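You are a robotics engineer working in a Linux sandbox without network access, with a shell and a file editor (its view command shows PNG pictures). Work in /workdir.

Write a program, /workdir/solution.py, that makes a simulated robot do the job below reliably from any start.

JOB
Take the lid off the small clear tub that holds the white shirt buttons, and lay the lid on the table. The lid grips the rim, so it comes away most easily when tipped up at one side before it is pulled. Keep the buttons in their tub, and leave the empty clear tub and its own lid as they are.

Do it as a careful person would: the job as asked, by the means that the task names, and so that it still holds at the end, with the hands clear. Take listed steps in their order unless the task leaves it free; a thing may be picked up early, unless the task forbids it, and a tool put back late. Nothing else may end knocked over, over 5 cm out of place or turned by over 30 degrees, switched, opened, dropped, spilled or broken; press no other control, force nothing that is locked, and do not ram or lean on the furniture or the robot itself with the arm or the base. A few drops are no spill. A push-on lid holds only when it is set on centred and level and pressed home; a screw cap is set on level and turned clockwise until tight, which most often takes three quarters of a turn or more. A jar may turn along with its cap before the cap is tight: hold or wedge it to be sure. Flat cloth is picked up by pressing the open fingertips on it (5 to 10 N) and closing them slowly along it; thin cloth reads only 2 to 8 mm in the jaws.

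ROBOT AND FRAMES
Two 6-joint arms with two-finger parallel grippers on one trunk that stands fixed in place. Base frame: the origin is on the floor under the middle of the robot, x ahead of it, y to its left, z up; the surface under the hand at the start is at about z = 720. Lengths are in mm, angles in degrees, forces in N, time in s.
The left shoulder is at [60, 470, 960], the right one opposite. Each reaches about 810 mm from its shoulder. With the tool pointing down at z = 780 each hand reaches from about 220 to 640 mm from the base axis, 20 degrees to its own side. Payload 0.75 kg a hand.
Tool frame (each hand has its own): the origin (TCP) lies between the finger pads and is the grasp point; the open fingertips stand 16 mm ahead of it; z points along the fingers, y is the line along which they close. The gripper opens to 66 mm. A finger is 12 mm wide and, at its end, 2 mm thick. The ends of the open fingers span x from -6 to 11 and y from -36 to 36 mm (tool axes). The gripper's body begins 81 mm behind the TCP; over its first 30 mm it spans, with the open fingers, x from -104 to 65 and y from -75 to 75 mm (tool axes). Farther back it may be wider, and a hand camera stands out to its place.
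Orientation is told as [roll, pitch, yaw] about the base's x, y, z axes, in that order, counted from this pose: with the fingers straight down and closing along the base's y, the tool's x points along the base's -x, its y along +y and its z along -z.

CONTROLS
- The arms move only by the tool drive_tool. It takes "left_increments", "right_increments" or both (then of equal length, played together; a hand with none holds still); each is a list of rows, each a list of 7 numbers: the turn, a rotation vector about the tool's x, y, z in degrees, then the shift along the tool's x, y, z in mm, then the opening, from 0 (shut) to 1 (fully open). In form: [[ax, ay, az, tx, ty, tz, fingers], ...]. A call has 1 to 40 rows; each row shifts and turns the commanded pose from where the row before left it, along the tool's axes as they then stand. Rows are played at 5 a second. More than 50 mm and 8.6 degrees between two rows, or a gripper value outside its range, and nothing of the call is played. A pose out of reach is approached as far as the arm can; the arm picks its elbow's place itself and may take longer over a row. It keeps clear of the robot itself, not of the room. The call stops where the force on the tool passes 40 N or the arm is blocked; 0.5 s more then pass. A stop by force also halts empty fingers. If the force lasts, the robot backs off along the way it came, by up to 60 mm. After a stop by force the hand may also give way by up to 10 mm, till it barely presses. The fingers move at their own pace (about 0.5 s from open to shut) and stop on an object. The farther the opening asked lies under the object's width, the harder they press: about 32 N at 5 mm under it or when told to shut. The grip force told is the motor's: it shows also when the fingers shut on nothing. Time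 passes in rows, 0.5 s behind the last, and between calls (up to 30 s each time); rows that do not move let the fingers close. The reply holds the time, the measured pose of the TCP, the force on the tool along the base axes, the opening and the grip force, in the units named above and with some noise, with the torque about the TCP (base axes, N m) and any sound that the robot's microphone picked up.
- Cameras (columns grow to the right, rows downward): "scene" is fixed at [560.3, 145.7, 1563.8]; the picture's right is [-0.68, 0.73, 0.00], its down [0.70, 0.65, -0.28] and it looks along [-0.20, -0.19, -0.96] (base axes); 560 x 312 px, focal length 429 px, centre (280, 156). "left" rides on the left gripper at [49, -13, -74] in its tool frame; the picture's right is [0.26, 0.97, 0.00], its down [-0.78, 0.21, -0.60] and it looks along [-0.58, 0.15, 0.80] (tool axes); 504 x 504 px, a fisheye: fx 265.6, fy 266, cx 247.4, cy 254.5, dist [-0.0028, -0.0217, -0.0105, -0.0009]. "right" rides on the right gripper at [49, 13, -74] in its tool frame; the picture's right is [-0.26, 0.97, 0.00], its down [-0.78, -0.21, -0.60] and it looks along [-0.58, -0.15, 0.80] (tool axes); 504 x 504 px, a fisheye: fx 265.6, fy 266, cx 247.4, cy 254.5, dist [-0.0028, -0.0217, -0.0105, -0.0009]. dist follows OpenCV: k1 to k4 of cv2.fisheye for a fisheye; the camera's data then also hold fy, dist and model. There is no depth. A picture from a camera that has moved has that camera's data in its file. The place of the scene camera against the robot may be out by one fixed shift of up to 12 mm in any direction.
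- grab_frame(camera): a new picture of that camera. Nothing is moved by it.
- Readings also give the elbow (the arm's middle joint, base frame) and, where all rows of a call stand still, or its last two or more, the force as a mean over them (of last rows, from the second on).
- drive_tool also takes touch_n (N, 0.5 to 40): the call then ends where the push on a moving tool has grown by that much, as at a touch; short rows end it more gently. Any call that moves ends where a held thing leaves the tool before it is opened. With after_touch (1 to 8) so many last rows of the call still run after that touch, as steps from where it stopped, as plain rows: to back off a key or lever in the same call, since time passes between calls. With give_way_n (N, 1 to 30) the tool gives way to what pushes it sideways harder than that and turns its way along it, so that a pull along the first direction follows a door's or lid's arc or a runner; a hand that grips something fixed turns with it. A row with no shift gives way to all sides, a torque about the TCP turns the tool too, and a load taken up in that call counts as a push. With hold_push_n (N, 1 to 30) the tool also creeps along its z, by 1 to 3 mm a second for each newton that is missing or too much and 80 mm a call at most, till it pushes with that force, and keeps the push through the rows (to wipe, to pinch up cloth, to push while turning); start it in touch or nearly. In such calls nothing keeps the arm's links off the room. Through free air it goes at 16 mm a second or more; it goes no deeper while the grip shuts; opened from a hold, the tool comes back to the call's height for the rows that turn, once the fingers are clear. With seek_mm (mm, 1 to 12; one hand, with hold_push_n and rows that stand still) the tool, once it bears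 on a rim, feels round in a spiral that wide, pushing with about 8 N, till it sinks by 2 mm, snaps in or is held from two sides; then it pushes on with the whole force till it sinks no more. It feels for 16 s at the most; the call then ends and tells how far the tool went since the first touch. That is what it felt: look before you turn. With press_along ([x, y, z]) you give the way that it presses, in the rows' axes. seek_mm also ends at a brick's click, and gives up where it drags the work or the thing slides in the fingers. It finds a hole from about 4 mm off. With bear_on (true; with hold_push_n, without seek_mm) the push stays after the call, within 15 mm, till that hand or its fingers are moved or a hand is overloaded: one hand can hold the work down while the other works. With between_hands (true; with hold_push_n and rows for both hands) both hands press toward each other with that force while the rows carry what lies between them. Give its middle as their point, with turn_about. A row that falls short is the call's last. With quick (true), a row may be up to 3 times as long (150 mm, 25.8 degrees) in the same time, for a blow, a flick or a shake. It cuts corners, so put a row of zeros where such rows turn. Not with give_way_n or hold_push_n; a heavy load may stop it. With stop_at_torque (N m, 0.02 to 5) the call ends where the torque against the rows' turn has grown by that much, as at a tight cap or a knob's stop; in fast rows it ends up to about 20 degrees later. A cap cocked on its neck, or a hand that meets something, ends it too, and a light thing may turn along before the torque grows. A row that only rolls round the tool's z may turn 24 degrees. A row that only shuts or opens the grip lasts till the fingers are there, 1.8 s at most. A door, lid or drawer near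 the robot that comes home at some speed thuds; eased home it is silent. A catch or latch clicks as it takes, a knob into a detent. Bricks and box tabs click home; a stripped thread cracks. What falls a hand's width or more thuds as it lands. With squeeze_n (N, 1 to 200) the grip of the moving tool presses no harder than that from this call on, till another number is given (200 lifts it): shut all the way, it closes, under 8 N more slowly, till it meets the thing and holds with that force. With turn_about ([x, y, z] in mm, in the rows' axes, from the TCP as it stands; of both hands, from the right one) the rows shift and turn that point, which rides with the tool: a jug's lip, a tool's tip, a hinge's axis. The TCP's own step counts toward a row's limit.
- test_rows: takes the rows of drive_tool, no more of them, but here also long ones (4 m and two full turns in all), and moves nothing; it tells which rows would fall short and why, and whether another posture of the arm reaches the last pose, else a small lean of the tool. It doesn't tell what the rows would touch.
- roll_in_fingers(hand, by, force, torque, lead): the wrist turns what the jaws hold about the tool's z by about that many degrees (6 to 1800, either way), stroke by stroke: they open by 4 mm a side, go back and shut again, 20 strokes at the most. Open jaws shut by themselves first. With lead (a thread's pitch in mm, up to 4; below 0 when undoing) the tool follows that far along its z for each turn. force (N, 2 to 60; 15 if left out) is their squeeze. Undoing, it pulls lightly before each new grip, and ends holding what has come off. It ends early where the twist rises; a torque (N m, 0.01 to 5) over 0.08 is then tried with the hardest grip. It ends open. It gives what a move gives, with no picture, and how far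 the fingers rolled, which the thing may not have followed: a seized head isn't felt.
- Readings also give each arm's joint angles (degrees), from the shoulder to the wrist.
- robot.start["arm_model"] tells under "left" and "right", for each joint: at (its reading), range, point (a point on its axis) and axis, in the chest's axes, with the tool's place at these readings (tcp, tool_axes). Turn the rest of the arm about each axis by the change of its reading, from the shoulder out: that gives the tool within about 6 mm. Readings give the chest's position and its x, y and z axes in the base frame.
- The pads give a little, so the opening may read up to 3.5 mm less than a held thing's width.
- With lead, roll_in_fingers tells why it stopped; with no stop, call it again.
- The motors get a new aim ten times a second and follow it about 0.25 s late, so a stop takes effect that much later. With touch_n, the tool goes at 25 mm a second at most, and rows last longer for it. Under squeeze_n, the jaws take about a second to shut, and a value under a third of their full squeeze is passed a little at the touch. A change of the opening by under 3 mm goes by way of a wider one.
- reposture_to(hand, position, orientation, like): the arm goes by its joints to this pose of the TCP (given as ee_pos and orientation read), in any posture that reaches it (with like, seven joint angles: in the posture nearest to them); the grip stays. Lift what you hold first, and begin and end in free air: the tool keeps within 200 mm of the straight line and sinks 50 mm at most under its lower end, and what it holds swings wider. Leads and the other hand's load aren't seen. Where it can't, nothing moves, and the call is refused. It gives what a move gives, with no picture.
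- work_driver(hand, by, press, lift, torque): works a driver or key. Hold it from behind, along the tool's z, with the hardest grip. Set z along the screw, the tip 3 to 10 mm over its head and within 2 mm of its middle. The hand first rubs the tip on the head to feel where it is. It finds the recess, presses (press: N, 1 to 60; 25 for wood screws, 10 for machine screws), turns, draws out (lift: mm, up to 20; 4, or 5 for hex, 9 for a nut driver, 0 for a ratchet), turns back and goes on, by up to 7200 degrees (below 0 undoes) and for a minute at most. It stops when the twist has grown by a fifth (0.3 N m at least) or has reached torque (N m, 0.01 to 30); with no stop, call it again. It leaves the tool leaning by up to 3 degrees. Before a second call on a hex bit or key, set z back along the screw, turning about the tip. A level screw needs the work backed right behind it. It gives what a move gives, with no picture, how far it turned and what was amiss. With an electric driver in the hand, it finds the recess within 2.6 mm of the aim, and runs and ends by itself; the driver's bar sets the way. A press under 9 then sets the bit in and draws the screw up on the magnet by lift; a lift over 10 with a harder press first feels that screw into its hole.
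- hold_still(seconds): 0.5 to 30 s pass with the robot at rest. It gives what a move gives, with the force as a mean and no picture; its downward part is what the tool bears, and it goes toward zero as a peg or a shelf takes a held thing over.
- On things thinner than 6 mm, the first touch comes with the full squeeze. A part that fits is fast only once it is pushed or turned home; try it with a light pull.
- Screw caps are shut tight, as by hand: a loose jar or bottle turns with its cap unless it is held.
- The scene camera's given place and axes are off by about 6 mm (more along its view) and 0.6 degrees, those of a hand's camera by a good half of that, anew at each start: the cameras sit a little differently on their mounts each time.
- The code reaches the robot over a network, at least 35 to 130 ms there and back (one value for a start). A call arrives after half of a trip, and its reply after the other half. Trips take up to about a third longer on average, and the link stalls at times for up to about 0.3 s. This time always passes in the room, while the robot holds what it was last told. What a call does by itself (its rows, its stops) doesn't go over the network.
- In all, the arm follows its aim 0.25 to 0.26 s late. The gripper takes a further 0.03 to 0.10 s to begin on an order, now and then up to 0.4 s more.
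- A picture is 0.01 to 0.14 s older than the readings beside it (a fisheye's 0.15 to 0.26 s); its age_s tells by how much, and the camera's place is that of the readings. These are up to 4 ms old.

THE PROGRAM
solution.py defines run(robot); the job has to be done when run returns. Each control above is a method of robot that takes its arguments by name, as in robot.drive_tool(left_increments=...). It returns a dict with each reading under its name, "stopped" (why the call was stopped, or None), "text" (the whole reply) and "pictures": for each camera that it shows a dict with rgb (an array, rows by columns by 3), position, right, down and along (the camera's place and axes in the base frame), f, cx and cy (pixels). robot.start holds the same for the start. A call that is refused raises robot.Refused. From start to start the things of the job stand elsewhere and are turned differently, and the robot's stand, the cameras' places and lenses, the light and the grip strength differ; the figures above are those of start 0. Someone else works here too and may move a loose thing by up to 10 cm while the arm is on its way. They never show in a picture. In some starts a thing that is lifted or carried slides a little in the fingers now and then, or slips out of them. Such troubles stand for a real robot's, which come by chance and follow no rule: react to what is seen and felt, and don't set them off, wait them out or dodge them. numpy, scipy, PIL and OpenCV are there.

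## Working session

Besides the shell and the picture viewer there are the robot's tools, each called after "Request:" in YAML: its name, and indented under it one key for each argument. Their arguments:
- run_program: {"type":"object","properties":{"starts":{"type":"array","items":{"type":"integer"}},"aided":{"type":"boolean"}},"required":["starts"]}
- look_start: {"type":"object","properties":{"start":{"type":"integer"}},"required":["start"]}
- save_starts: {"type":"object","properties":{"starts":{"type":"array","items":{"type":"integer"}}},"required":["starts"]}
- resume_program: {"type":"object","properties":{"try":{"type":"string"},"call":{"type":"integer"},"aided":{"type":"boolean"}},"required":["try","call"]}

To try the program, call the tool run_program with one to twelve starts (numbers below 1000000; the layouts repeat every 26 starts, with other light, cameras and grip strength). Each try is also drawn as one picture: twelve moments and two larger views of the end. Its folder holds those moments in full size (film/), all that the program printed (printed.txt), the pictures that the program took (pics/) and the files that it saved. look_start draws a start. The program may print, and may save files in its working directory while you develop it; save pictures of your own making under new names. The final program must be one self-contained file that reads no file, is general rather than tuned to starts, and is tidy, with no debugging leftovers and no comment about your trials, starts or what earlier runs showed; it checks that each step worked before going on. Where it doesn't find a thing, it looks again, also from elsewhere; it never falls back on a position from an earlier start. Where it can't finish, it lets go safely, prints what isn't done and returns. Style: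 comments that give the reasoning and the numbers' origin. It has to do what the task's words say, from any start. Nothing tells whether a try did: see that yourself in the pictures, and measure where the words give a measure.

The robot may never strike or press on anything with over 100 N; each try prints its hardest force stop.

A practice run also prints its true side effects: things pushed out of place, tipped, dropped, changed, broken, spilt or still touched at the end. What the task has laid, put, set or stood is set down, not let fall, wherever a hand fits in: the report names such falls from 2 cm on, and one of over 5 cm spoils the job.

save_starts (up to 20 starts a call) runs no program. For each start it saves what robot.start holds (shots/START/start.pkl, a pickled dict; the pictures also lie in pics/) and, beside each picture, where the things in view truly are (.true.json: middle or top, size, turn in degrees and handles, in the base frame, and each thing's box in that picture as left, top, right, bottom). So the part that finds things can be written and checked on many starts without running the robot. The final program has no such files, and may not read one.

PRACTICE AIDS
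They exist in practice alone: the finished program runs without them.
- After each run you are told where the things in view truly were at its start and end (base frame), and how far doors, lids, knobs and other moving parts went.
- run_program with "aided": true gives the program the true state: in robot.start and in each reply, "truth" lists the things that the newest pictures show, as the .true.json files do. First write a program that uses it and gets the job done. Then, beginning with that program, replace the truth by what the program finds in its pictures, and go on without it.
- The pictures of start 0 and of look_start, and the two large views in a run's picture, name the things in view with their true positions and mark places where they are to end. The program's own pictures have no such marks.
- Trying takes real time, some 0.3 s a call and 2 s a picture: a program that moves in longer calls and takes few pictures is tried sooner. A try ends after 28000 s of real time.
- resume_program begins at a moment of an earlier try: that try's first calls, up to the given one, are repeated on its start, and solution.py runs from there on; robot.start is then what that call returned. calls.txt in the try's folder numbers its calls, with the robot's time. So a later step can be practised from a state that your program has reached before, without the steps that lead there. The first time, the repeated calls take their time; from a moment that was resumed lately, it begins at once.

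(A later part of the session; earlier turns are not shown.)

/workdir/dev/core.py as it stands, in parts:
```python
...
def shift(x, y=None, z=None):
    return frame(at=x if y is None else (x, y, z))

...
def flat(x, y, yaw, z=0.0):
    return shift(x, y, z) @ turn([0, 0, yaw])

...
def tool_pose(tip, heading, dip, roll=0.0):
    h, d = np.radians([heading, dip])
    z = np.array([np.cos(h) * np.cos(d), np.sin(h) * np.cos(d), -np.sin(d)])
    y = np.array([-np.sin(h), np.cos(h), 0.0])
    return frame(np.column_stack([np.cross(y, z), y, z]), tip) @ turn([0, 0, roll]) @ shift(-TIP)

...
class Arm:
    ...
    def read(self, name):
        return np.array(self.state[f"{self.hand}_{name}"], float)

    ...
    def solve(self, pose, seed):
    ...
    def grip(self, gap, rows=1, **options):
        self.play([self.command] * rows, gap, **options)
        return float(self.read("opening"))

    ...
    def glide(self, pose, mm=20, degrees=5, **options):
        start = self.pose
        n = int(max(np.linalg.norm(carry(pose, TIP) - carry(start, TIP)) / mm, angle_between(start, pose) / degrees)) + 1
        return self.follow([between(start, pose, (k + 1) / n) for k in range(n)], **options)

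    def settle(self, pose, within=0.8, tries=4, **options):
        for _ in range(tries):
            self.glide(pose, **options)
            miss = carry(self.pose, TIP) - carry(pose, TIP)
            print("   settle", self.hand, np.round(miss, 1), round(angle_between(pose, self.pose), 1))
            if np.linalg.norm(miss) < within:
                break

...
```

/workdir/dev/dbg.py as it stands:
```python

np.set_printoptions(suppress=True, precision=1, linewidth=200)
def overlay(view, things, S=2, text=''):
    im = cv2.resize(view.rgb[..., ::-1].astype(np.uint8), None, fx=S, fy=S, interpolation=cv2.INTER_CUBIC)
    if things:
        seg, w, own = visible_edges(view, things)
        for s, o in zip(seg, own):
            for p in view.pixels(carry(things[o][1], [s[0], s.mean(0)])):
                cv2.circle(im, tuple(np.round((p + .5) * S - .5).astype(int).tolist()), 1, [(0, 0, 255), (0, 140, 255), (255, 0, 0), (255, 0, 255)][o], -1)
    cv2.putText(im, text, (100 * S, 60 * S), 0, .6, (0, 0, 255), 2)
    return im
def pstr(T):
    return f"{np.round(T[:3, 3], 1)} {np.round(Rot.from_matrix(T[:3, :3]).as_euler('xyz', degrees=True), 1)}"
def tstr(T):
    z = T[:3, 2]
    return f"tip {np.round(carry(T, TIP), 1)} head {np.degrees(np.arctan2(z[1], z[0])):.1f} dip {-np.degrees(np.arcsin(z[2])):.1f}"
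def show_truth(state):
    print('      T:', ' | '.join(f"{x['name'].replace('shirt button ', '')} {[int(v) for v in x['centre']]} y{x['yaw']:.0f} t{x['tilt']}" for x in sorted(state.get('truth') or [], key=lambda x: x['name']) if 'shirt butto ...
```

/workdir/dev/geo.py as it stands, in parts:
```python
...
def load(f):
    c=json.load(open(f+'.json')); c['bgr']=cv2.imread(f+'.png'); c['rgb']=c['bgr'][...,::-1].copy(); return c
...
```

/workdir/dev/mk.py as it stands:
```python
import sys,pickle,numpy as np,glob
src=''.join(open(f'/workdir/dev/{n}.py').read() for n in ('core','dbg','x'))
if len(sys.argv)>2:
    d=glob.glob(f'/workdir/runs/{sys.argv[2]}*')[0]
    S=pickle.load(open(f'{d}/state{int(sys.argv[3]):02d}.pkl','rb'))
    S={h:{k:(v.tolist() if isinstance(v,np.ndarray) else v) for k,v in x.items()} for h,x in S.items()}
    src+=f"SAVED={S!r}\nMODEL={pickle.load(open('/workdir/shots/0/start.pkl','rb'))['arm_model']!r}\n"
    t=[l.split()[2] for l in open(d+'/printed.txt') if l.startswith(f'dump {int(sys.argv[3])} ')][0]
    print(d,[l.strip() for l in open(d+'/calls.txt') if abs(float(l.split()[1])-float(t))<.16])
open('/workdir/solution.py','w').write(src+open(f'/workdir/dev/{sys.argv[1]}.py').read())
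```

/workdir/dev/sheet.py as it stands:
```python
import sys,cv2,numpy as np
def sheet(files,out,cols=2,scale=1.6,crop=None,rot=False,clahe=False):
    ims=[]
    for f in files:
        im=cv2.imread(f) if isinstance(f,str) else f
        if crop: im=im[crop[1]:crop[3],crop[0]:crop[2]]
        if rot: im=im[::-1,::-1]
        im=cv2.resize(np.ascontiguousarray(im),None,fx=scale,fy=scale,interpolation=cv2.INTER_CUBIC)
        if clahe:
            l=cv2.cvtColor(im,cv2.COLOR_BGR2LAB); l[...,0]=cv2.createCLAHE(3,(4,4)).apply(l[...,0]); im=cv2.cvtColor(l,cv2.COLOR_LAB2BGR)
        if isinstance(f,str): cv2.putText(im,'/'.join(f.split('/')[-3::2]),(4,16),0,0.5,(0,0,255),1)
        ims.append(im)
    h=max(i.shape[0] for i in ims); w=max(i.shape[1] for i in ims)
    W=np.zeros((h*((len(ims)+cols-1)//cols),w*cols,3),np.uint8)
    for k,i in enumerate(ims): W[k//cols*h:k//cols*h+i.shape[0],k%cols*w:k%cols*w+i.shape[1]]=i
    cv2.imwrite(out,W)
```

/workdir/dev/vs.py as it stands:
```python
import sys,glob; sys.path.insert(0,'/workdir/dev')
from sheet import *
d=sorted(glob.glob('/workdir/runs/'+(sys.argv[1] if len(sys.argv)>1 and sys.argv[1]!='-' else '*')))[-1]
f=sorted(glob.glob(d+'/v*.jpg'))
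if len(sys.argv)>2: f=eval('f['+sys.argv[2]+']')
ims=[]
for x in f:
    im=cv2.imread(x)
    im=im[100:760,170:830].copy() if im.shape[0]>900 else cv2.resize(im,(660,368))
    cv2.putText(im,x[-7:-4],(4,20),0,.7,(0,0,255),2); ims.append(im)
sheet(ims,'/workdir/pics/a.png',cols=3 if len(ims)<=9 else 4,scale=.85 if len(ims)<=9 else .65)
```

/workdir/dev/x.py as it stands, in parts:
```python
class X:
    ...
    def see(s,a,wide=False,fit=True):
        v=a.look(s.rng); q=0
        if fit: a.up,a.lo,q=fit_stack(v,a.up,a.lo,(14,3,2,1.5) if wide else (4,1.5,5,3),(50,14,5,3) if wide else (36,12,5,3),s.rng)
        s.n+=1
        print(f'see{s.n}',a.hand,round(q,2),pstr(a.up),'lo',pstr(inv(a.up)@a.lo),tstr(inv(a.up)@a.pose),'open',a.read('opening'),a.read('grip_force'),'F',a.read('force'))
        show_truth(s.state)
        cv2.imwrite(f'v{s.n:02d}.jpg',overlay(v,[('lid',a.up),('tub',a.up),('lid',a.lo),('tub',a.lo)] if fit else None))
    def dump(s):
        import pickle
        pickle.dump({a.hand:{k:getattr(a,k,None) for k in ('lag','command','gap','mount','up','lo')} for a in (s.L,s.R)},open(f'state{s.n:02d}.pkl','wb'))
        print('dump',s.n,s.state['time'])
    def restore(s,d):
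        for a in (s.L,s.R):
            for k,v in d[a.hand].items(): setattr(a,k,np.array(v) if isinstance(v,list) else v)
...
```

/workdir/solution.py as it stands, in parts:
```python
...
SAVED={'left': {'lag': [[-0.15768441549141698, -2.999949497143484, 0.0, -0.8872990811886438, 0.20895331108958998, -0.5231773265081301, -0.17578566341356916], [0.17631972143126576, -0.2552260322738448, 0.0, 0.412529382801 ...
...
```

```bash
cd /workdir && cat runs/006_start0/printed.txt | cut -c1-260 | head -90; python3 dev/vs.py 006* 0:9
```

```text
mount left [-0.6  1.7  2.8] 0.77
see1 left 0.4 [564.5  82.8 750.8] [2.2 1.2 3.2] lo [ 30.6   1.1 -42. ] [ 0.   0.  89.8] tip [ -5.8 122.3  97.9] head -93.7 dip 53.7 open 66.1 0.0 F [-20.    6.7   1.6]
      T: tub [560, 79, 782] y0 t0 | tub lid [560, 79, 801] y0 t0 | sorting tub [590, 80, 740] y-90 t0 | sorting tub lid [590, 80, 758] y-90 t0
mount right [-1.7 -0.7  4.6] 0.53
see2 right 0.34 [556.9  86.2 777.9] [ 2.3 -0.6 -0.4] lo [ 29.5   0.6 -42. ] [ 0.   0.  89.5] tip [ -96.1 -117.4  111.7] head 45.0 dip 22.7 open 66.1 0.0 F [2.9 3.8 5.9]
      T: tub [560, 79, 782] y0 t0 | tub lid [560, 79, 801] y0 t0 | sorting tub [590, 80, 740] y-90 t0 | sorting tub lid [590, 80, 758] y-90 t0
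see3 left 0.43 [554.8  78.4 747.6] [3.2 3.3 1.9] lo [ 30.4   1.4 -42. ] [ 0.   0.  89.4] tip [ 6.8 90.3 26.7] head -87.4 dip 29.2 open 66.1 0.0 F [-16.9   2.4   6.5]
      T: tub [560, 79, 782] y0 t0 | tub lid [560, 79, 801] y0 t0 | sorting tub [590, 80, 740] y-90 t0 | sorting tub lid [590, 80, 758] y-90 t0
see4 right 0.33 [553.9  84.6 776.6] [ 3.2 -0.1 -0.4] lo [ 30.5   0.7 -42. ] [ 0.   0.  89.2] tip [-63.2 -77.6  56.2] head 44.8 dip 18.4 open 66.1 0.1 F [ -7.7 -11.7   7.6]
      T: tub [560, 79, 782] y0 t0 | tub lid [560, 79, 801] y0 t0 | sorting tub [590, 80, 740] y-90 t0 | sorting tub lid [590, 80, 758] y-90 t0
dump 4 13.9
   settle left [-0.6  1.6 -3.7] 0.4
   settle left [ 1.2 -1.2  1.6] 0.6
   settle left [-0.9  0.2  0. ] 0.3
   settle left [-0.2  0.3 -0.6] 0.4
see5 left 0.44 [554.8  79.5 748.4] [3.4 3.  3.1] lo [ 29.9  -0.5 -42. ] [ 0.   0.  89.4] tip [ 1.2 64.2  7.5] head -91.4 dip 30.1 open 66.1 0.1 F [-18.6   5.1   7.9]
      T: tub [560, 79, 782] y0 t0 | tub lid [560, 79, 801] y0 t0 | sorting tub [590, 80, 740] y-90 t0 | sorting tub lid [590, 80, 758] y-90 t0
   settle left [-0.8 -0.2 -0.8] 0.5
   settle left [-0.2 -0.3  0.1] 0.1
see6 left 0.43 [554.4  79.4 749.5] [3.3 3.  3.2] lo [ 30.8  -0.1 -42. ] [ 0.   0.  88.3] tip [ 0.3 54.7  8.2] head -90.2 dip 30.1 open 66.1 0.0 F [ 18.9  -4.9 -11.7]
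      T: tub [560, 79, 782] y0 t0 | tub lid [560, 79, 801] y0 t0 | sorting tub [590, 80, 740] y-90 t0 | sorting tub lid [590, 80, 758] y-90 t0
dump 6 22.8
   settle left [ 1.9 -1.  -0. ] 0.3
   settle left [-0.6 -0.3 -0.6] 0.5
see7 left 0.36 [555.3  72.8 749.5] [3.2 2.6 6. ] lo [ 28.5   3.9 -42. ] [ 0.   0.  86.9] tip [ 1.2 47.3  8. ] head -93.0 dip 30.2 open 66.1 0.1 F [ 19.4  -7.6 -11.7]
      T: tub [562, 71, 782] y3 t0 | tub lid [562, 71, 800] y3 t0 | sorting tub [590, 80, 740] y-90 t0 | sorting tub lid [590, 80, 758] y-90 t0
see8 left 0.39 [552.8  72.  749.3] [3.6 2.2 7.2] lo [ 31.4   3.7 -42. ] [ 0.   0.  86.5] tip [ 4.1 48.8  8.4] head -94.5 dip 30.0 open 0.0 24.8 F [ 15.4  -6.8 -10.6]
      T: tub [560, 59, 782] y-5 t0 | tub lid [560, 59, 801] y-5 t0 | sorting tub [590, 80, 740] y-90 t0 | sorting tub lid [590, 80, 758] y-90 t0
   settle right [-0.9 -0.3 -2. ] 0.6
   settle right [ 0.4  0.4 -1.8] 0.3
   settle right [ 1.2  0.1 -0.2] 0.3
   settle right [ 0.4 -0.9  0.5] 0.2
see9 right 0.21 [554.2  86.1 775.9] [ 2.3  0.1 -3.6] lo [ 28.8  -0.6 -42. ] [ 0.   0.  91.8] tip [-42.1 -66.   38.4] head 48.1 dip 17.2 open 30.1 0.1 F [ 11.3  14.1 -11.7]
      T: tub [560, 59, 782] y-5 t0 | tub lid [560, 59, 801] y-5 t0 | sorting tub [590, 80, 740] y-90 t0 | sorting tub lid [590, 80, 758] y-90 t0
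dump 9 35.3
   settle right [-0.4 -1.4 -3.9] 0.3
   settle right [-0.   0.9  0.4] 0.3
   settle right [-0.8 -0.1 -0.8] 0.2
   settle right [-1.  -0.2  1.5] 0.1
see10 right 0.19 [554.   88.3 775.7] [ 1.5 -0.1 -5.3] lo [ 30.2  -3.6 -42. ] [ 0.   0.  92.9] tip [-40.  -60.5  39. ] head 47.0 dip 17.6 open 30.1 0.0 F [-3.7 -3.3 -8.9]
      T: tub [560, 59, 782] y-5 t0 | tub lid [560, 59, 801] y-5 t0 | sorting tub [590, 80, 740] y-90 t0 | sorting tub lid [590, 80, 758] y-90 t0
dump 10 41.4
see11 left 0.36 [553.3  71.4 749.6] [3.1 2.5 6.9] lo [ 30.4   5.6 -42. ] [ 0.   0.  85.7] tip [ 1.7 50.9 23.4] head -94.0 dip 30.4 open 0.0 24.6 F [ 18.7  -7.4 -11.1]
      T: tub [560, 59, 782] y-5 t0 | tub lid [560, 59, 801] y-5 t0 | sorting tub [590, 80, 740] y-90 t0 | sorting tub lid [590, 80, 758] y-90 t0
see12 right 0 [554.   88.3 775.7] [ 1.5 -0.1 -5.3] lo [ 30.2  -3.6 -42. ] [ 0.   0.  92.9] tip [-39.4 -59.2  41.2] head 47.1 dip 17.3 open 30.1 0.0 F [-5.5 -3.7 -5.7]
      T: tub [560, 59, 782] y-5 t0 | tub lid [560, 59, 801] y-5 t0 | sorting tub [590, 80, 740] y-90 t0 | sorting tub lid [590, 80, 758] y-90 t0
```

View /workdir/pics/a.png

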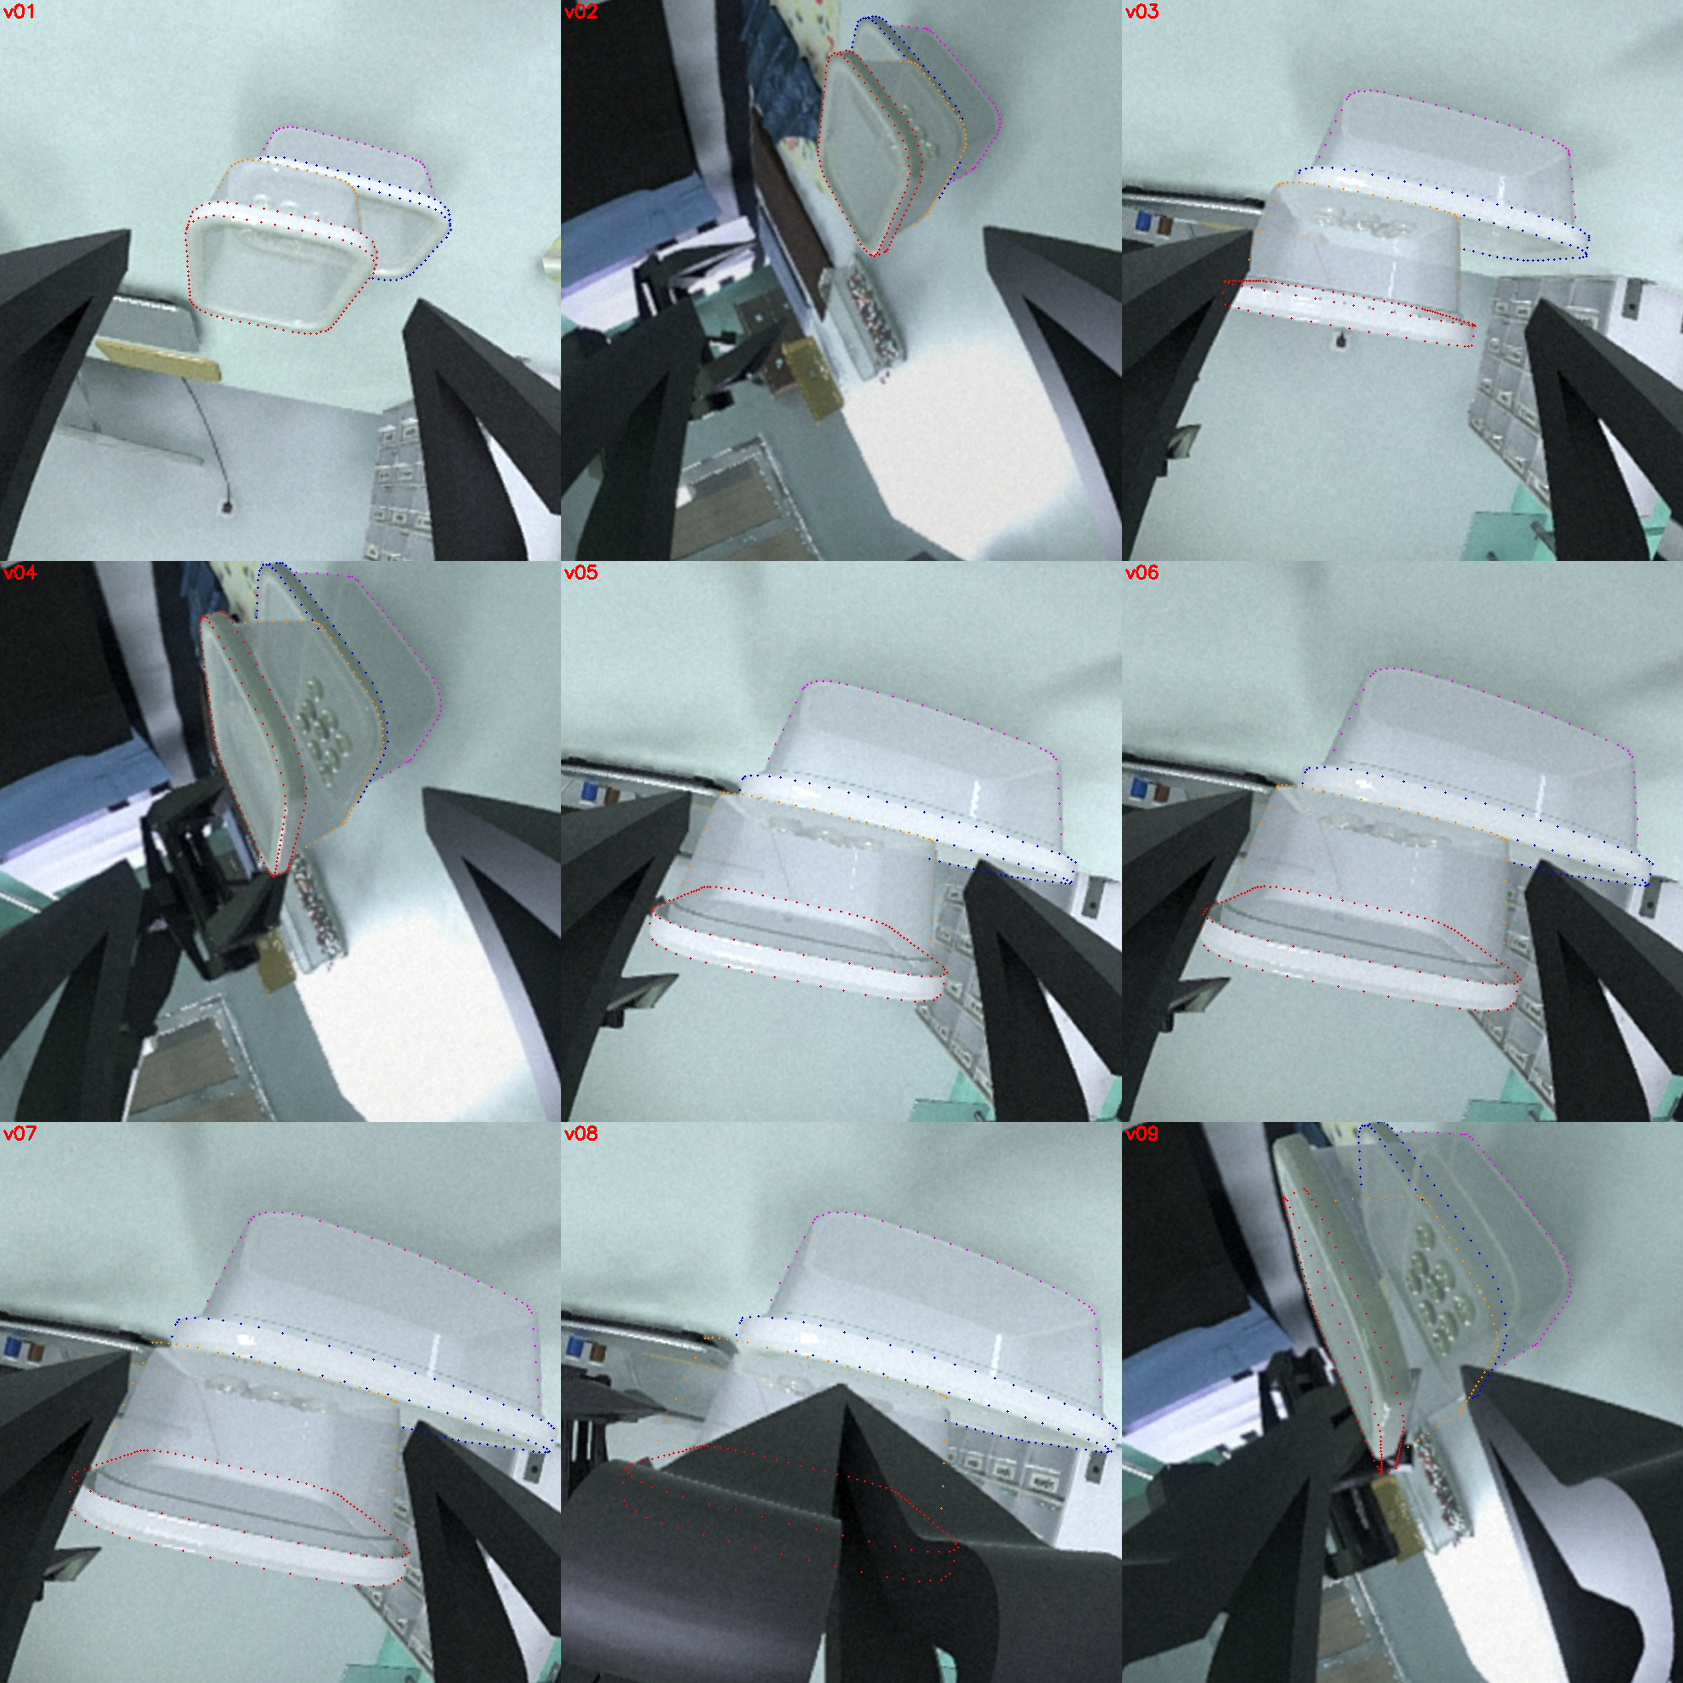

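View /workdir/start0/pics/000_scene.png

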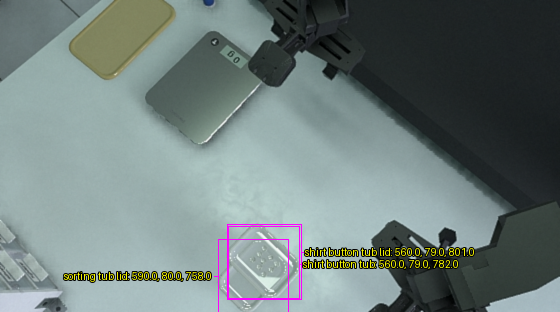

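```bash
cd /workdir && cat > dev/e5.py <<'EOF'
def corner(r,z): return [-22.6-r*.707,-37.6-r*.707,z]
def run(robot):
    x=X(robot); L,R=x.L,x.R; x.restore(SAVED)
    R.grip(26)
    R.settle(R.up@tool_pose(corner(34,38.5),45,15,-90)); x.see(R)
    R.settle(R.up@tool_pose(corner(26,38.5),45,15,-90),mm=4); x.see(R); x.dump()
    R.settle(R.up@tool_pose(corner(15,38),45,15,-90),mm=3,tries=3); x.see(R); x.dump()
    R.grip(0,3); x.see(R,fit=False); x.see(L); x.dump()
    R.glide(shift(0,0,10)@R.pose,mm=3); x.see(R,fit=False); x.see(L,fit=False)
    R.glide(shift(0,0,15)@R.pose,mm=3); x.see(R,fit=False); x.see(L,fit=False)
EOF
python3 dev/mk.py e5 006 6
```

```text
/workdir/runs/006_start0 ['15 22.8 s drive_tool', '16 22.9 s grab_frame']
```

Request:
resume_program:
  try: "runs/006_start0"
  call: 16
  aided: true

```text
start 0: the program ran to its end; ended at 48 s after 24 calls; force stops 0; side effects: shirt button tipped; shirt button tipped; shirt button tub is still touched; shirt button tub/cap is still touched; picture: runs/008_start0/film.png
truly, at the start (base frame, mm): shirt button tub middle [560.0, 79.0, 782.0], turned 0.0 degrees; white table top [570.0, 165.0, 720.0], turned -90.0 degrees; shirt button tub lid middle [560.0, 79.0, 801.0], turned 0.0 degrees; 12.5 mm flower button middle [506.0, 403.0, 730.0], turned 52.0 degrees; 15 mm domed button middle [486.0, 411.0, 727.0], turned -26.0 degrees; 15 mm domed button middle [499.0, 412.0, 729.0], turned 84.0 degrees; 12.5 mm button middle [508.0, 415.0, 730.0], turned -54.0 degrees; 15 mm button middle [498.0, 424.0, 730.0], turned 48.0 degrees; 10 mm button middle [486.0, 430.0, 728.0], turned -159.0 degrees; 15 mm flower button middle [515.0, 426.0, 730.0], turned 102.0 degrees; 12.5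 mm flower button middle [486.0, 442.0, 728.0], turned -63.0 degrees; sorting tub lid middle [590.0, 80.0, 758.0], turned -90.0 degrees; 15 mm flower button middle [519.0, 437.0, 733.0], turned -81.0 degrees; 12.5 mm flower button middle [495.0, 440.0, 726.0], turned 36.0 degrees; mixed button tub middle [543.0, 433.0, 745.0], turned -93.0 degrees; 12.5 mm domed button middle [504.0, 446.0, 730.0], turned 135.0 degrees
truly, at the end (base frame, mm): shirt button tub middle [557.0, 74.0, 792.0], turned -1.0 degrees; white table top [570.0, 165.0, 720.0], turned -90.0 degrees; 11 mm shirt button middle [548.0, 103.0, 773.0], turned 1.0 degrees; 11 mm shirt button middle [562.0, 97.0, 771.0], turned -3.0 degrees; 11 mm shirt button middle [572.0, 88.0, 770.0], turned -164.0 degrees; 11 mm shirt button middle [548.0, 85.0, 775.0], turned -14.0 degrees; 11 mm shirt button middle [565.0, 80.0, 773.0], turned 55.0 degrees; 11 mm shirt button middle [542.0, 60.0, 780.0], turned -6.0 degrees; 11 mm shirt button middle [578.0, 79.0, 771.0], turned 29.0 degrees; shirt button tub lid middle [560.0, 77.0, 810.0], turned -1.0 degrees; sorting tub lid middle [587.0, 73.0, 763.0], turned -90.0 degrees; 11 mm shirt button middle [558.0, 63.0, 777.0], turned 83.0 degrees; 11 mm shirt button middle [573.0, 61.0, 774.0], turned 41.0 degrees; sorting tub middle [597.0, 86.0, 740.0], turned -91.0 degrees; floral offcut middle [873.0, 197.0, 721.0], its own corners [[889.0, 463.0, 720.0], [669.0, 377.0, 720.0], [765.0, 52.0, 727.0], [1026.0, 119.0, 720.0]], 66% lying open; scale middle [383.0, -260.0, 729.0], turned -87.0 degrees
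.6 open 25.9 0.0 F [  8.1  11.2 -11.2]
      T: tub [560, 79, 782] y0 t0 | tub lid [560, 79, 801] y0 t0 | sorting tub [590, 80, 740] y-90 t0 | sorting tub lid [590, 80, 758] y-90 t0
dump 2 34.3
   settle right [ 1.7 -1.8  1.3] 0.7
   settle right [-0.8  1.5 -0.3] 0.7
   settle right [-0.5 -1.8 -3.5] 0.7
see3 right 0.41 [553.5  83.8 775. ] [ 3.3 -0.3 -0. ] lo [ 29.6  -0.  -42. ] [ 0.   0.  88.8] tip [-33.6 -50.4  35.5] head 44.9 dip 15.9 open 25.9 0.0 F [4.7 6.2 2.7]
      T: tub [560, 79, 782] y0 t0 | tub lid [560, 79, 801] y0 t0 | sorting tub [590, 80, 740] y-90 t0 | sorting tub lid [590, 80, 758] y-90 t0
dump 3 39.4
see4 right 0 [553.5  83.8 775. ] [ 3.3 -0.3 -0. ] lo [ 29.6  -0.  -42. ] [ 0.   0.  88.8] tip [-33.2 -51.2  36.3] head 44.7 dip 15.4 open 1.8 32.2 F [-0.5 -0.2  5.4]
      T: tub [561, 80, 784] y0 t6 | tub lid [560, 79, 803] y0 t6 | sorting tub [602, 92, 741] y-91 t1 | sorting tub lid [595, 84, 763] y-91 t6
see5 left 0.24 [563.9  84.8 747.8] [ 4.   1.1 11.1] lo [ 32.5  -2.2 -42. ] [ 0.   0.  81.6] tip [-1.5 50.2 13.5] head -98.4 dip 29.5 open 66.1 0.1 F [ 7.3 -1.9 -6.9]
      T: tub [561, 80, 784] y0 t6 | tub lid [560, 79, 803] y0 t6 | sorting tub [602, 92, 741] y-91 t1 | sorting tub lid [595, 84, 763] y-91 t6
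dump 5 42.2
see6 right 0 [553.5  83.8 775. ] [ 3.3 -0.3 -0. ] lo [ 29.6  -0.  -42. ] [ 0.   0.  88.8] tip [-30.7 -50.2  53.1] head 44.4 dip 14.6 open 1.1 31.9 F [ 11.4  12.3 -11.1]
      T: tub [561, 78, 790] y0 t5 | tub lid [562, 79, 808] y0 t5 | sorting tub [601, 90, 740] y-91 t0 | sorting tub lid [592, 79, 764] y-92 t3
see7 left 0 [563.9  84.8 747.8] [ 4.   1.1 11.1] lo [ 32.5  -2.2 -42. ] [ 0.   0.  81.6] tip [-1.6 49.9 14.2] head -98.4 dip 29.5 open 66.1 0.1 F [ 7.6 -1.4 -4.5]
      T: tub [561, 78, 790] y0 t5 | tub lid [562, 79, 808] y0 t5 | sorting tub [601, 90, 740] y-91 t0 | sorting tub lid [592, 79, 764] y-92 t3
see8 right 0 [553.5  83.8 775. ] [ 3.3 -0.3 -0. ] lo [ 29.6  -0.  -42. ] [ 0.   0.  88.8] tip [-31.1 -50.3  63.8] head 44.3 dip 15.2 open 0.7 32.3 F [  9.6  10.  -10.7]
      T: tub [557, 74, 792] y-1 t13 | tub lid [560, 77, 810] y-1 t13 | sorting tub [597, 86, 740] y-91 t0 | sorting tub lid [587, 73, 763] y-90 t9
see9 left 0 [563.9  84.8 747.8] [ 4.   1.1 11.1] lo [ 32.5  -2.2 -42. ] [ 0.   0.  81.6] tip [-1.5 49.9 14.6] head -98.4 dip 29.5 open 66.1 0.0 F [ 6.5 -2.  -5.9]
      T: tub [557, 74, 792] y-1 t13 | tub lid [560, 77, 810] y-1 t13 | sorting tub [597, 86, 740] y-91 t0 | sorting tub lid [587, 73, 763] y-90 t9
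```

```bash
cd /workdir && head -14 runs/008_start0/printed.txt | cut -c1-260; python3 dev/vs.py - 0:9
```

```text
   settle right [-0.6 -0.5 -2.1] 0.3
   settle right [0.9 0.4 2.1] 0.7
   settle right [ 0.4 -1.1 -2. ] 0.5
   settle right [ 0.1 -0.4  0. ] 0.2
see1 right 0.4 [552.7  84.  776. ] [ 3.2 -0.3  0. ] lo [ 29.9   0.3 -42. ] [ 0.   0.  89.1] tip [-45.8 -61.   39.4] head 44.6 dip 15.3 open 25.9 0.0 F [ 12.1  11.7 -11.4]
      T: tub [560, 79, 782] y0 t0 | tub lid [560, 79, 801] y0 t0 | sorting tub [590, 80, 740] y-90 t0 | sorting tub lid [590, 80, 758] y-90 t0
   settle right [-0.1 -0.6 -1.6] 0.5
   settle right [ 1.1  0.9 -0.4] 0.7
   settle right [0.3 0.5 1.7] 0.7
   settle right [0.3 0.1 1.4] 0.3
see2 right 0.39 [553.3  83.6 775.7] [ 3.2 -0.2  0.1] lo [ 29.6   0.5 -42. ] [ 0.   0.  88.7] tip [-41.5 -55.4  39.9] head 45.1 dip 14.6 open 25.9 0.0 F [  8.1  11.2 -11.2]
      T: tub [560, 79, 782] y0 t0 | tub lid [560, 79, 801] y0 t0 | sorting tub [590, 80, 740] y-90 t0 | sorting tub lid [590, 80, 758] y-90 t0
dump 2 34.3
   settle right [ 1.7 -1.8  1.3] 0.7
```

View /workdir/pics/a.png

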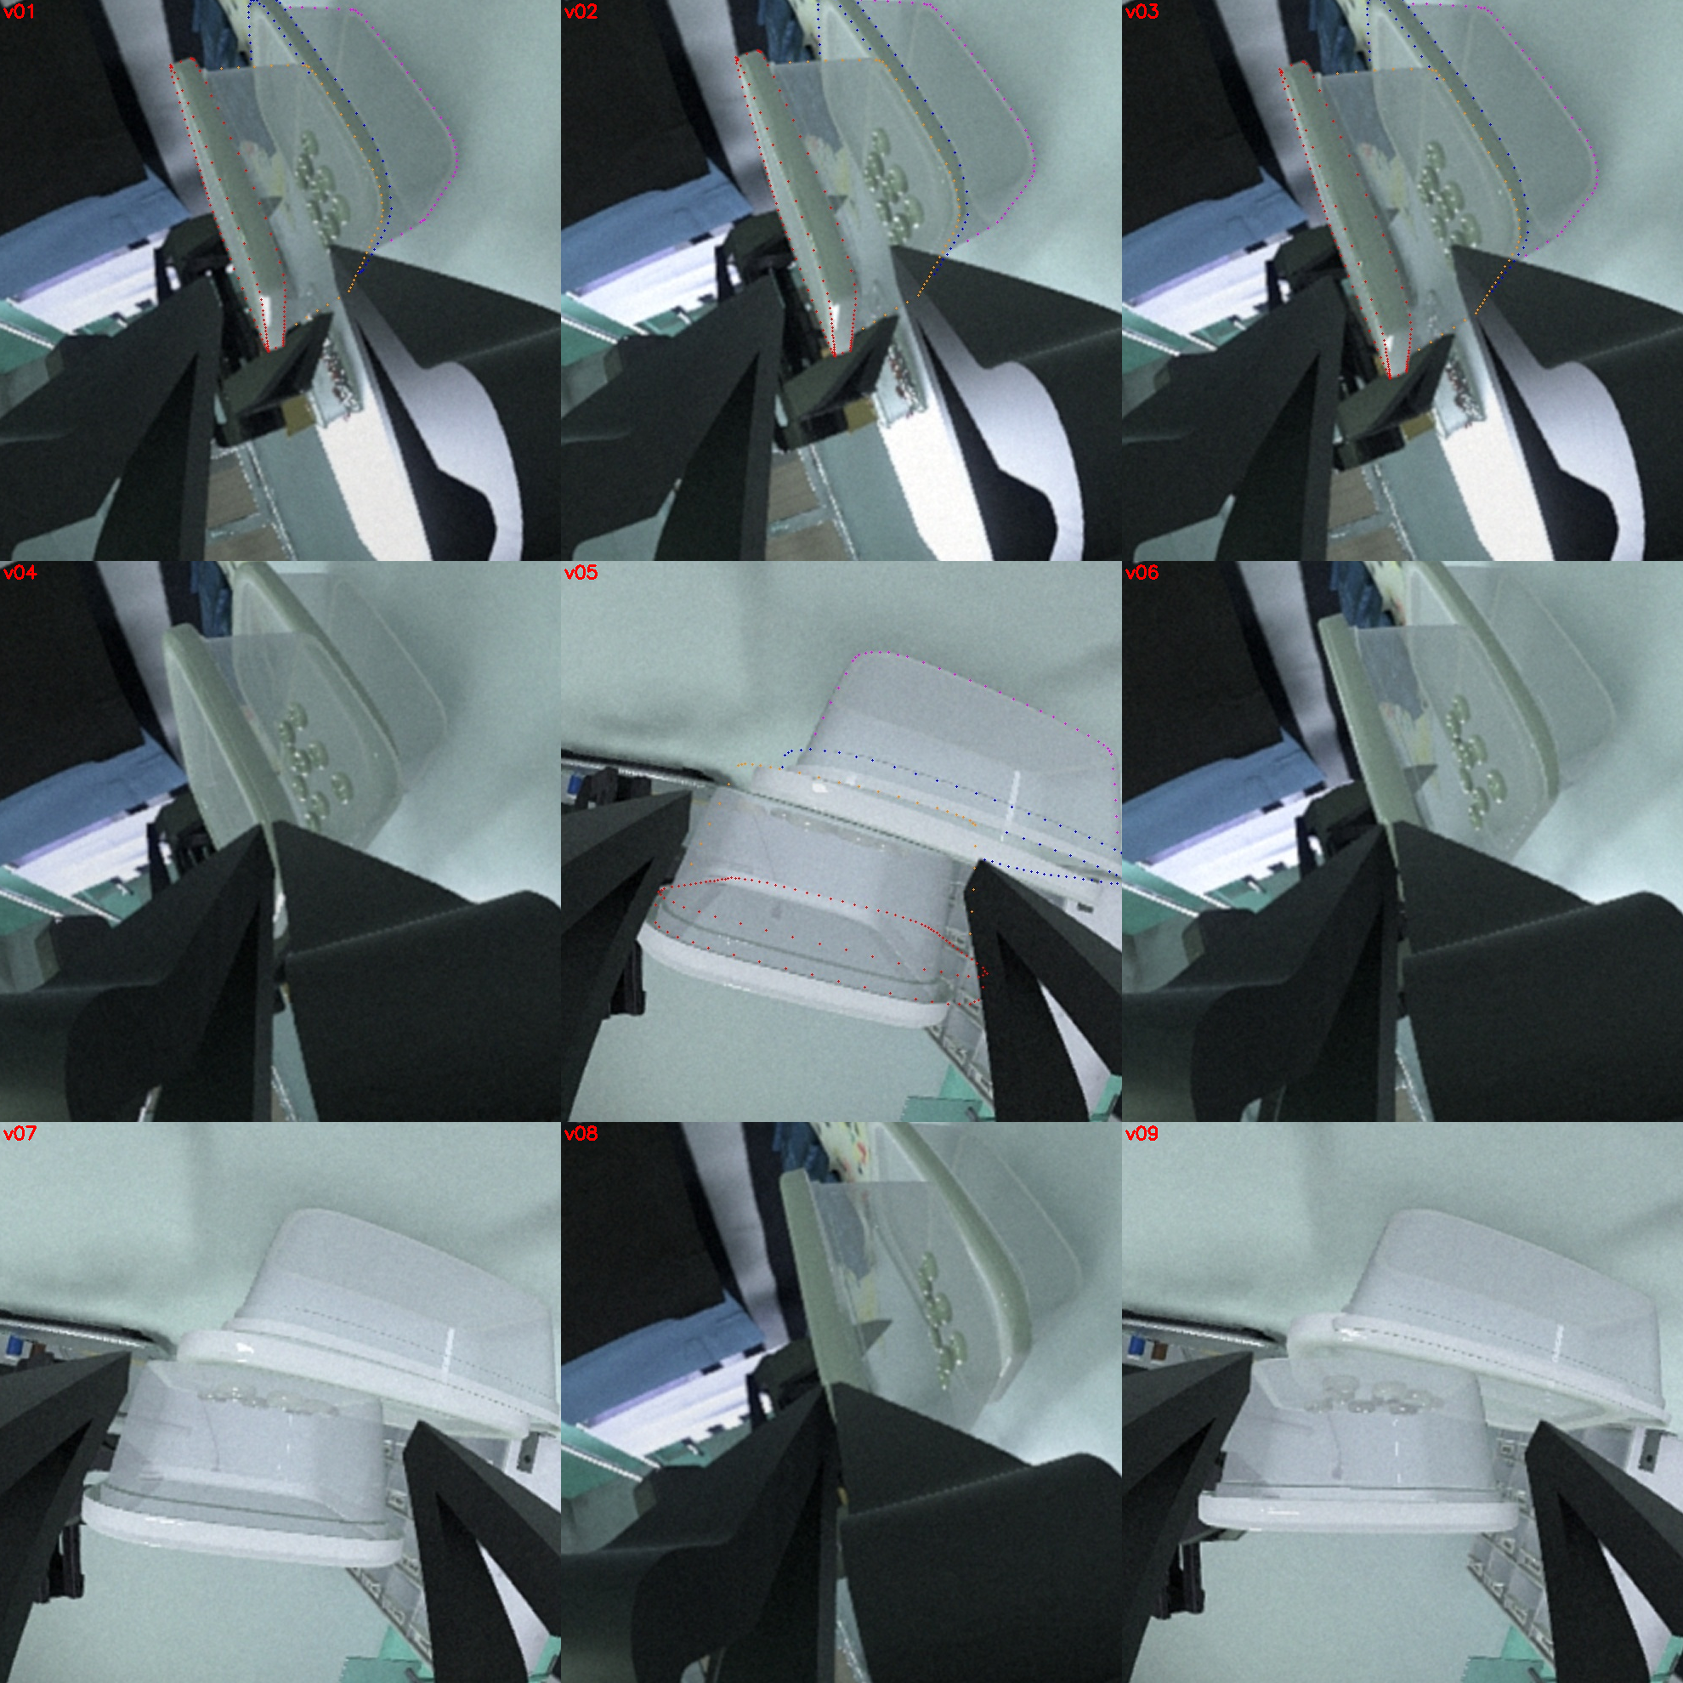

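```bash
cd /workdir && cat > dev/t1.py <<'EOF'
import pickle,sys
exec(open('/workdir/dev/core.py').read()); exec(open('/workdir/dev/dbg.py').read())
st=pickle.load(open('/workdir/shots/0/start.pkl','rb'))
L,R=[Arm(None,h,dict(st),st['arm_model'][h]) for h in ('left','right')]
if __name__=='__main__':
  print(R.limits.T)
  for ty in (79,29):
    U=flat(560,ty,0,762)
    for roll,seed in ((-90,[48,54,0,84,6,-30,-94]),(90,[48,54,0,84,6,-30,94])):
      for dip in (10,15,25):
        q=seed
        for h in (45,60,75,90):
            q,m=R.solve(U@tool_pose([0,-52,38],h,dip,roll),q); print(ty,roll,dip,h,q,round(m,1))
    for roll,seed in ((0,[25,55,0,61,40,55,-86]),(180,[25,55,0,61,40,55,94])):
      q=seed
      for dip in (40,30,20,15):
        q,m=L.solve(U@tool_pose([0,40,8],-90,dip,roll),q); print('L',ty,roll,dip,q,round(m,1))
EOF
python3 dev/t1.py
```

```text
[[-175. -104.    0.    2. -175. -105. -175.]
 [ 175.   70.    0.  178.  175.  126.  175.]]
79 -90 10 45 [ 45.2  60.    0.   77.4   0.4 -37.4 -90.3] 0.0
79 -90 10 60 [ 38.9  61.3   0.   74.3 -33.5 -39.9 -67. ] 0.0
79 -90 10 75 [ 33.6  65.9   0.   63.7 -62.7 -47.1 -46. ] 0.0
79 -90 10 90 [ 29.8  70.    0.   43.3 -84.7 -59.1 -27.2] 62.3
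79 -90 15 45 [ 45.2  57.9   0.   77.5   0.5 -30.3 -90.4] 0.0
79 -90 15 60 [ 39.1  59.2   0.   74.4 -38.4 -33.7 -62.3] 0.0
79 -90 15 75 [ 33.9  63.7   0.   64.  -69.2 -42.8 -40.1] 0.0
79 -90 15 90 [ 30.2  70.    0.   43.3 -91.  -56.6 -22.2] 39.8
79 -90 25 45 [ 45.2  54.9   0.   75.1   0.9 -15.  -90.8] 0.0
79 -90 25 60 [ 39.6  56.2   0.   72.2 -58.1 -21.8 -42.9] 0.0
79 -90 25 75 [ 34.8  60.8   0.   62.3 -87.7 -35.8 -22.5] 0.0
79 -90 25 90 [  31.3   70.     0.    41.7 -105.4  -53.4  -10. ] 5.8
79 90 10 45 [ 44.3  60.    0.   77.4  -1.2 -37.4  90.8] 0.0
79 90 10 60 [ 38.1  61.7   0.   73.3 -35.2 -39.8 114.4] 0.0
79 90 10 75 [ 32.9  66.8   0.   61.5 -64.4 -47.1 135.9] 0.0
79 90 10 90 [ 29.5  70.    0.   39.9 -86.  -59.3 155. ] 82.2
79 90 15 45 [ 44.3  57.9   0.   77.5  -1.4 -30.3  91. ] 0.0
79 90 15 60 [ 38.2  59.6   0.   73.4 -40.3 -33.7 119.3] 0.0
79 90 15 75 [ 33.2  64.7   0.   61.8 -71.1 -42.9 141.9] 0.0
79 90 15 90 [ 29.8  70.    0.   39.6 -92.5 -57.1 160.2] 61.8
79 90 25 45 [ 44.3  54.9   0.   75.1  -2.5 -15.   92.1] 0.0
79 90 25 60 [ 38.8  56.7   0.   71.2 -60.7 -22.2 139.4] 0.0
79 90 25 75 [ 34.1  61.8   0.   60.  -89.8 -36.4 159.6] 0.0
79 90 25 90 [  30.9   70.     0.    37.1 -107.2  -54.5  172.7] 33.4
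L 79 0 40 [  20.6   56.5    0.    66.6   61.4   54.7 -106.3] 0.0
L 79 0 30 [  18.4   59.1    0.    68.1   74.1   58.7 -117.8] 0.0
L 79 0 20 [  16.7   63.     0.    67.6   84.6   64.7 -126.6] 0.0
L 79 0 15 [  16.    65.4    0.    66.7   89.1   68.2 -129.8] 0.0
L 79 180 40 [20.1 57.   0.  67.1 61.9 54.7 72.4] 0.0
L 79 180 30 [18.  59.8  0.  68.2 74.5 58.8 61.1] 0.0
L 79 180 20 [16.4 64.   0.  67.3 84.8 64.9 52.7] 0.0
L 79 180 15 [15.8 66.5  0.  66.1 89.3 68.4 49.6] 0.0
29 -90 10 45 [ 40.8  55.7   0.   88.1  -5.9 -44.  -86.5] 0.0
29 -90 10 60 [ 34.2  57.3   0.   84.1 -36.2 -46.5 -68.1] 0.0
29 -90 10 75 [ 28.8  61.6   0.   73.6 -63.  -52.8 -50.5] 0.0
29 -90 10 90 [ 25.3  69.7   0.   55.  -83.8 -63.6 -34. ] 0.0
29 -90 15 45 [ 40.8  53.4   0.   88.2  -6.7 -36.8 -85.8] 0.0
29 -90 15 60 [ 34.4  55.    0.   84.3 -40.3 -40.2 -64.2] 0.0
29 -90 15 75 [ 29.2  59.3   0.   74.1 -68.4 -48.2 -45.7] 0.0
29 -90 15 90 [ 25.7  67.4   0.   56.  -89.1 -60.5 -30.2] 0.0
29 -90 25 45 [ 41.   49.9   0.   86.3 -10.  -21.5 -82.5] 0.0
29 -90 25 60 [ 35.   51.5   0.   82.6 -54.8 -27.9 -49.8] 0.0
29 -90 25 75 [ 30.2  55.9   0.   72.9 -83.4 -40.  -31.4] 0.0
29 -90 25 90 [  26.9   63.7    0.    55.9 -101.5  -55.6  -20. ] 0.0
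29 90 10 45 [ 39.8  55.8   0.   87.9  -7.4 -43.9  94.4] 0.0
29 90 10 60 [ 33.3  57.8   0.   83.  -37.8 -46.3 113.1] 0.0
29 90 10 75 [ 28.2  62.5   0.   71.6 -64.5 -52.8 131.2] 0.0
29 90 10 90 [ 25.   70.    0.   51.4 -85.  -63.7 148.2] 15.9
29 90 15 45 [ 39.9  53.5   0.   88.1  -8.4 -36.8  95.3] 0.0
29 90 15 60 [ 33.5  55.5   0.   83.2 -42.  -40.1 117.2] 0.0
29 90 15 75 [ 28.6  60.2   0.   72.  -70.  -48.2 136. ] 0.0
29 90 15 90 [ 25.3  69.    0.   52.4 -90.4 -60.9 152.1] 0.0
29 90 25 45 [ 40.   50.    0.   86.2 -12.5 -21.5  99.5] 0.0
29 90 25 60 [ 34.2  52.    0.   81.6 -57.1 -28.1 132.1] 0.0
29 90 25 75 [ 29.6  56.8   0.   70.9 -85.2 -40.4 150.4] 0.0
29 90 25 90 [  26.5   65.4    0.    52.3 -102.9  -56.3  162.1] 0.0
L 29 0 40 [ 25.5  60.6   0.   58.1  59.5  53.3 -99. ] 0.0
L 29 0 30 [  23.4   62.5    0.    60.6   73.8   55.8 -111.9] 0.0
L 29 0 20 [  21.8   66.     0.    60.8   85.7   61.  -121.9] 0.0
L 29 0 15 [  21.2   68.3    0.    60.    90.8   64.2 -125.7] 0.0
L 29 180 40 [25.  60.8  0.  58.8 60.2 53.2 79.6] 0.0
L 29 180 30 [23.  63.1  0.  60.9 74.3 56.  67. ] 0.0
L 29 180 20 [21.5 66.9  0.  60.5 86.  61.3 57.3] 0.0
L 29 180 15 [21.  69.3  0.  59.5 91.  64.5 53.7] 0.0
```

```bash
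cd /workdir && cat > dev/e6.py <<'EOF'
def run(robot):
    x=X(robot); L,R=x.L,x.R; x.restore(SAVED)
    R.grip(40)
    R.settle(R.up@tool_pose([-12,-75,38],65,15,-90),tries=2); x.see(R)
    R.settle(R.up@tool_pose([-3,-58,36],65,15,-90),mm=4,tries=2); x.see(R)
    R.settle(R.up@tool_pose([0,-50,36],65,15,-90),mm=3,tries=3); x.see(R)
    L.settle(L.up@tool_pose([0,52,7],-90,30),mm=3,tries=3); x.see(L); x.dump()
    L.glide(L.up@tool_pose([0,44,7],-90,30),mm=2); x.see(L)
    L.glide(L.up@tool_pose([0,36,7],-90,30),mm=2,learn=False); x.see(L); x.see(R); x.dump()
    L.grip(0,3); x.see(L); x.see(R); x.dump()
EOF
python3 dev/mk.py e6 006 6
```

```text
/workdir/runs/006_start0 ['15 22.8 s drive_tool', '16 22.9 s grab_frame']
```

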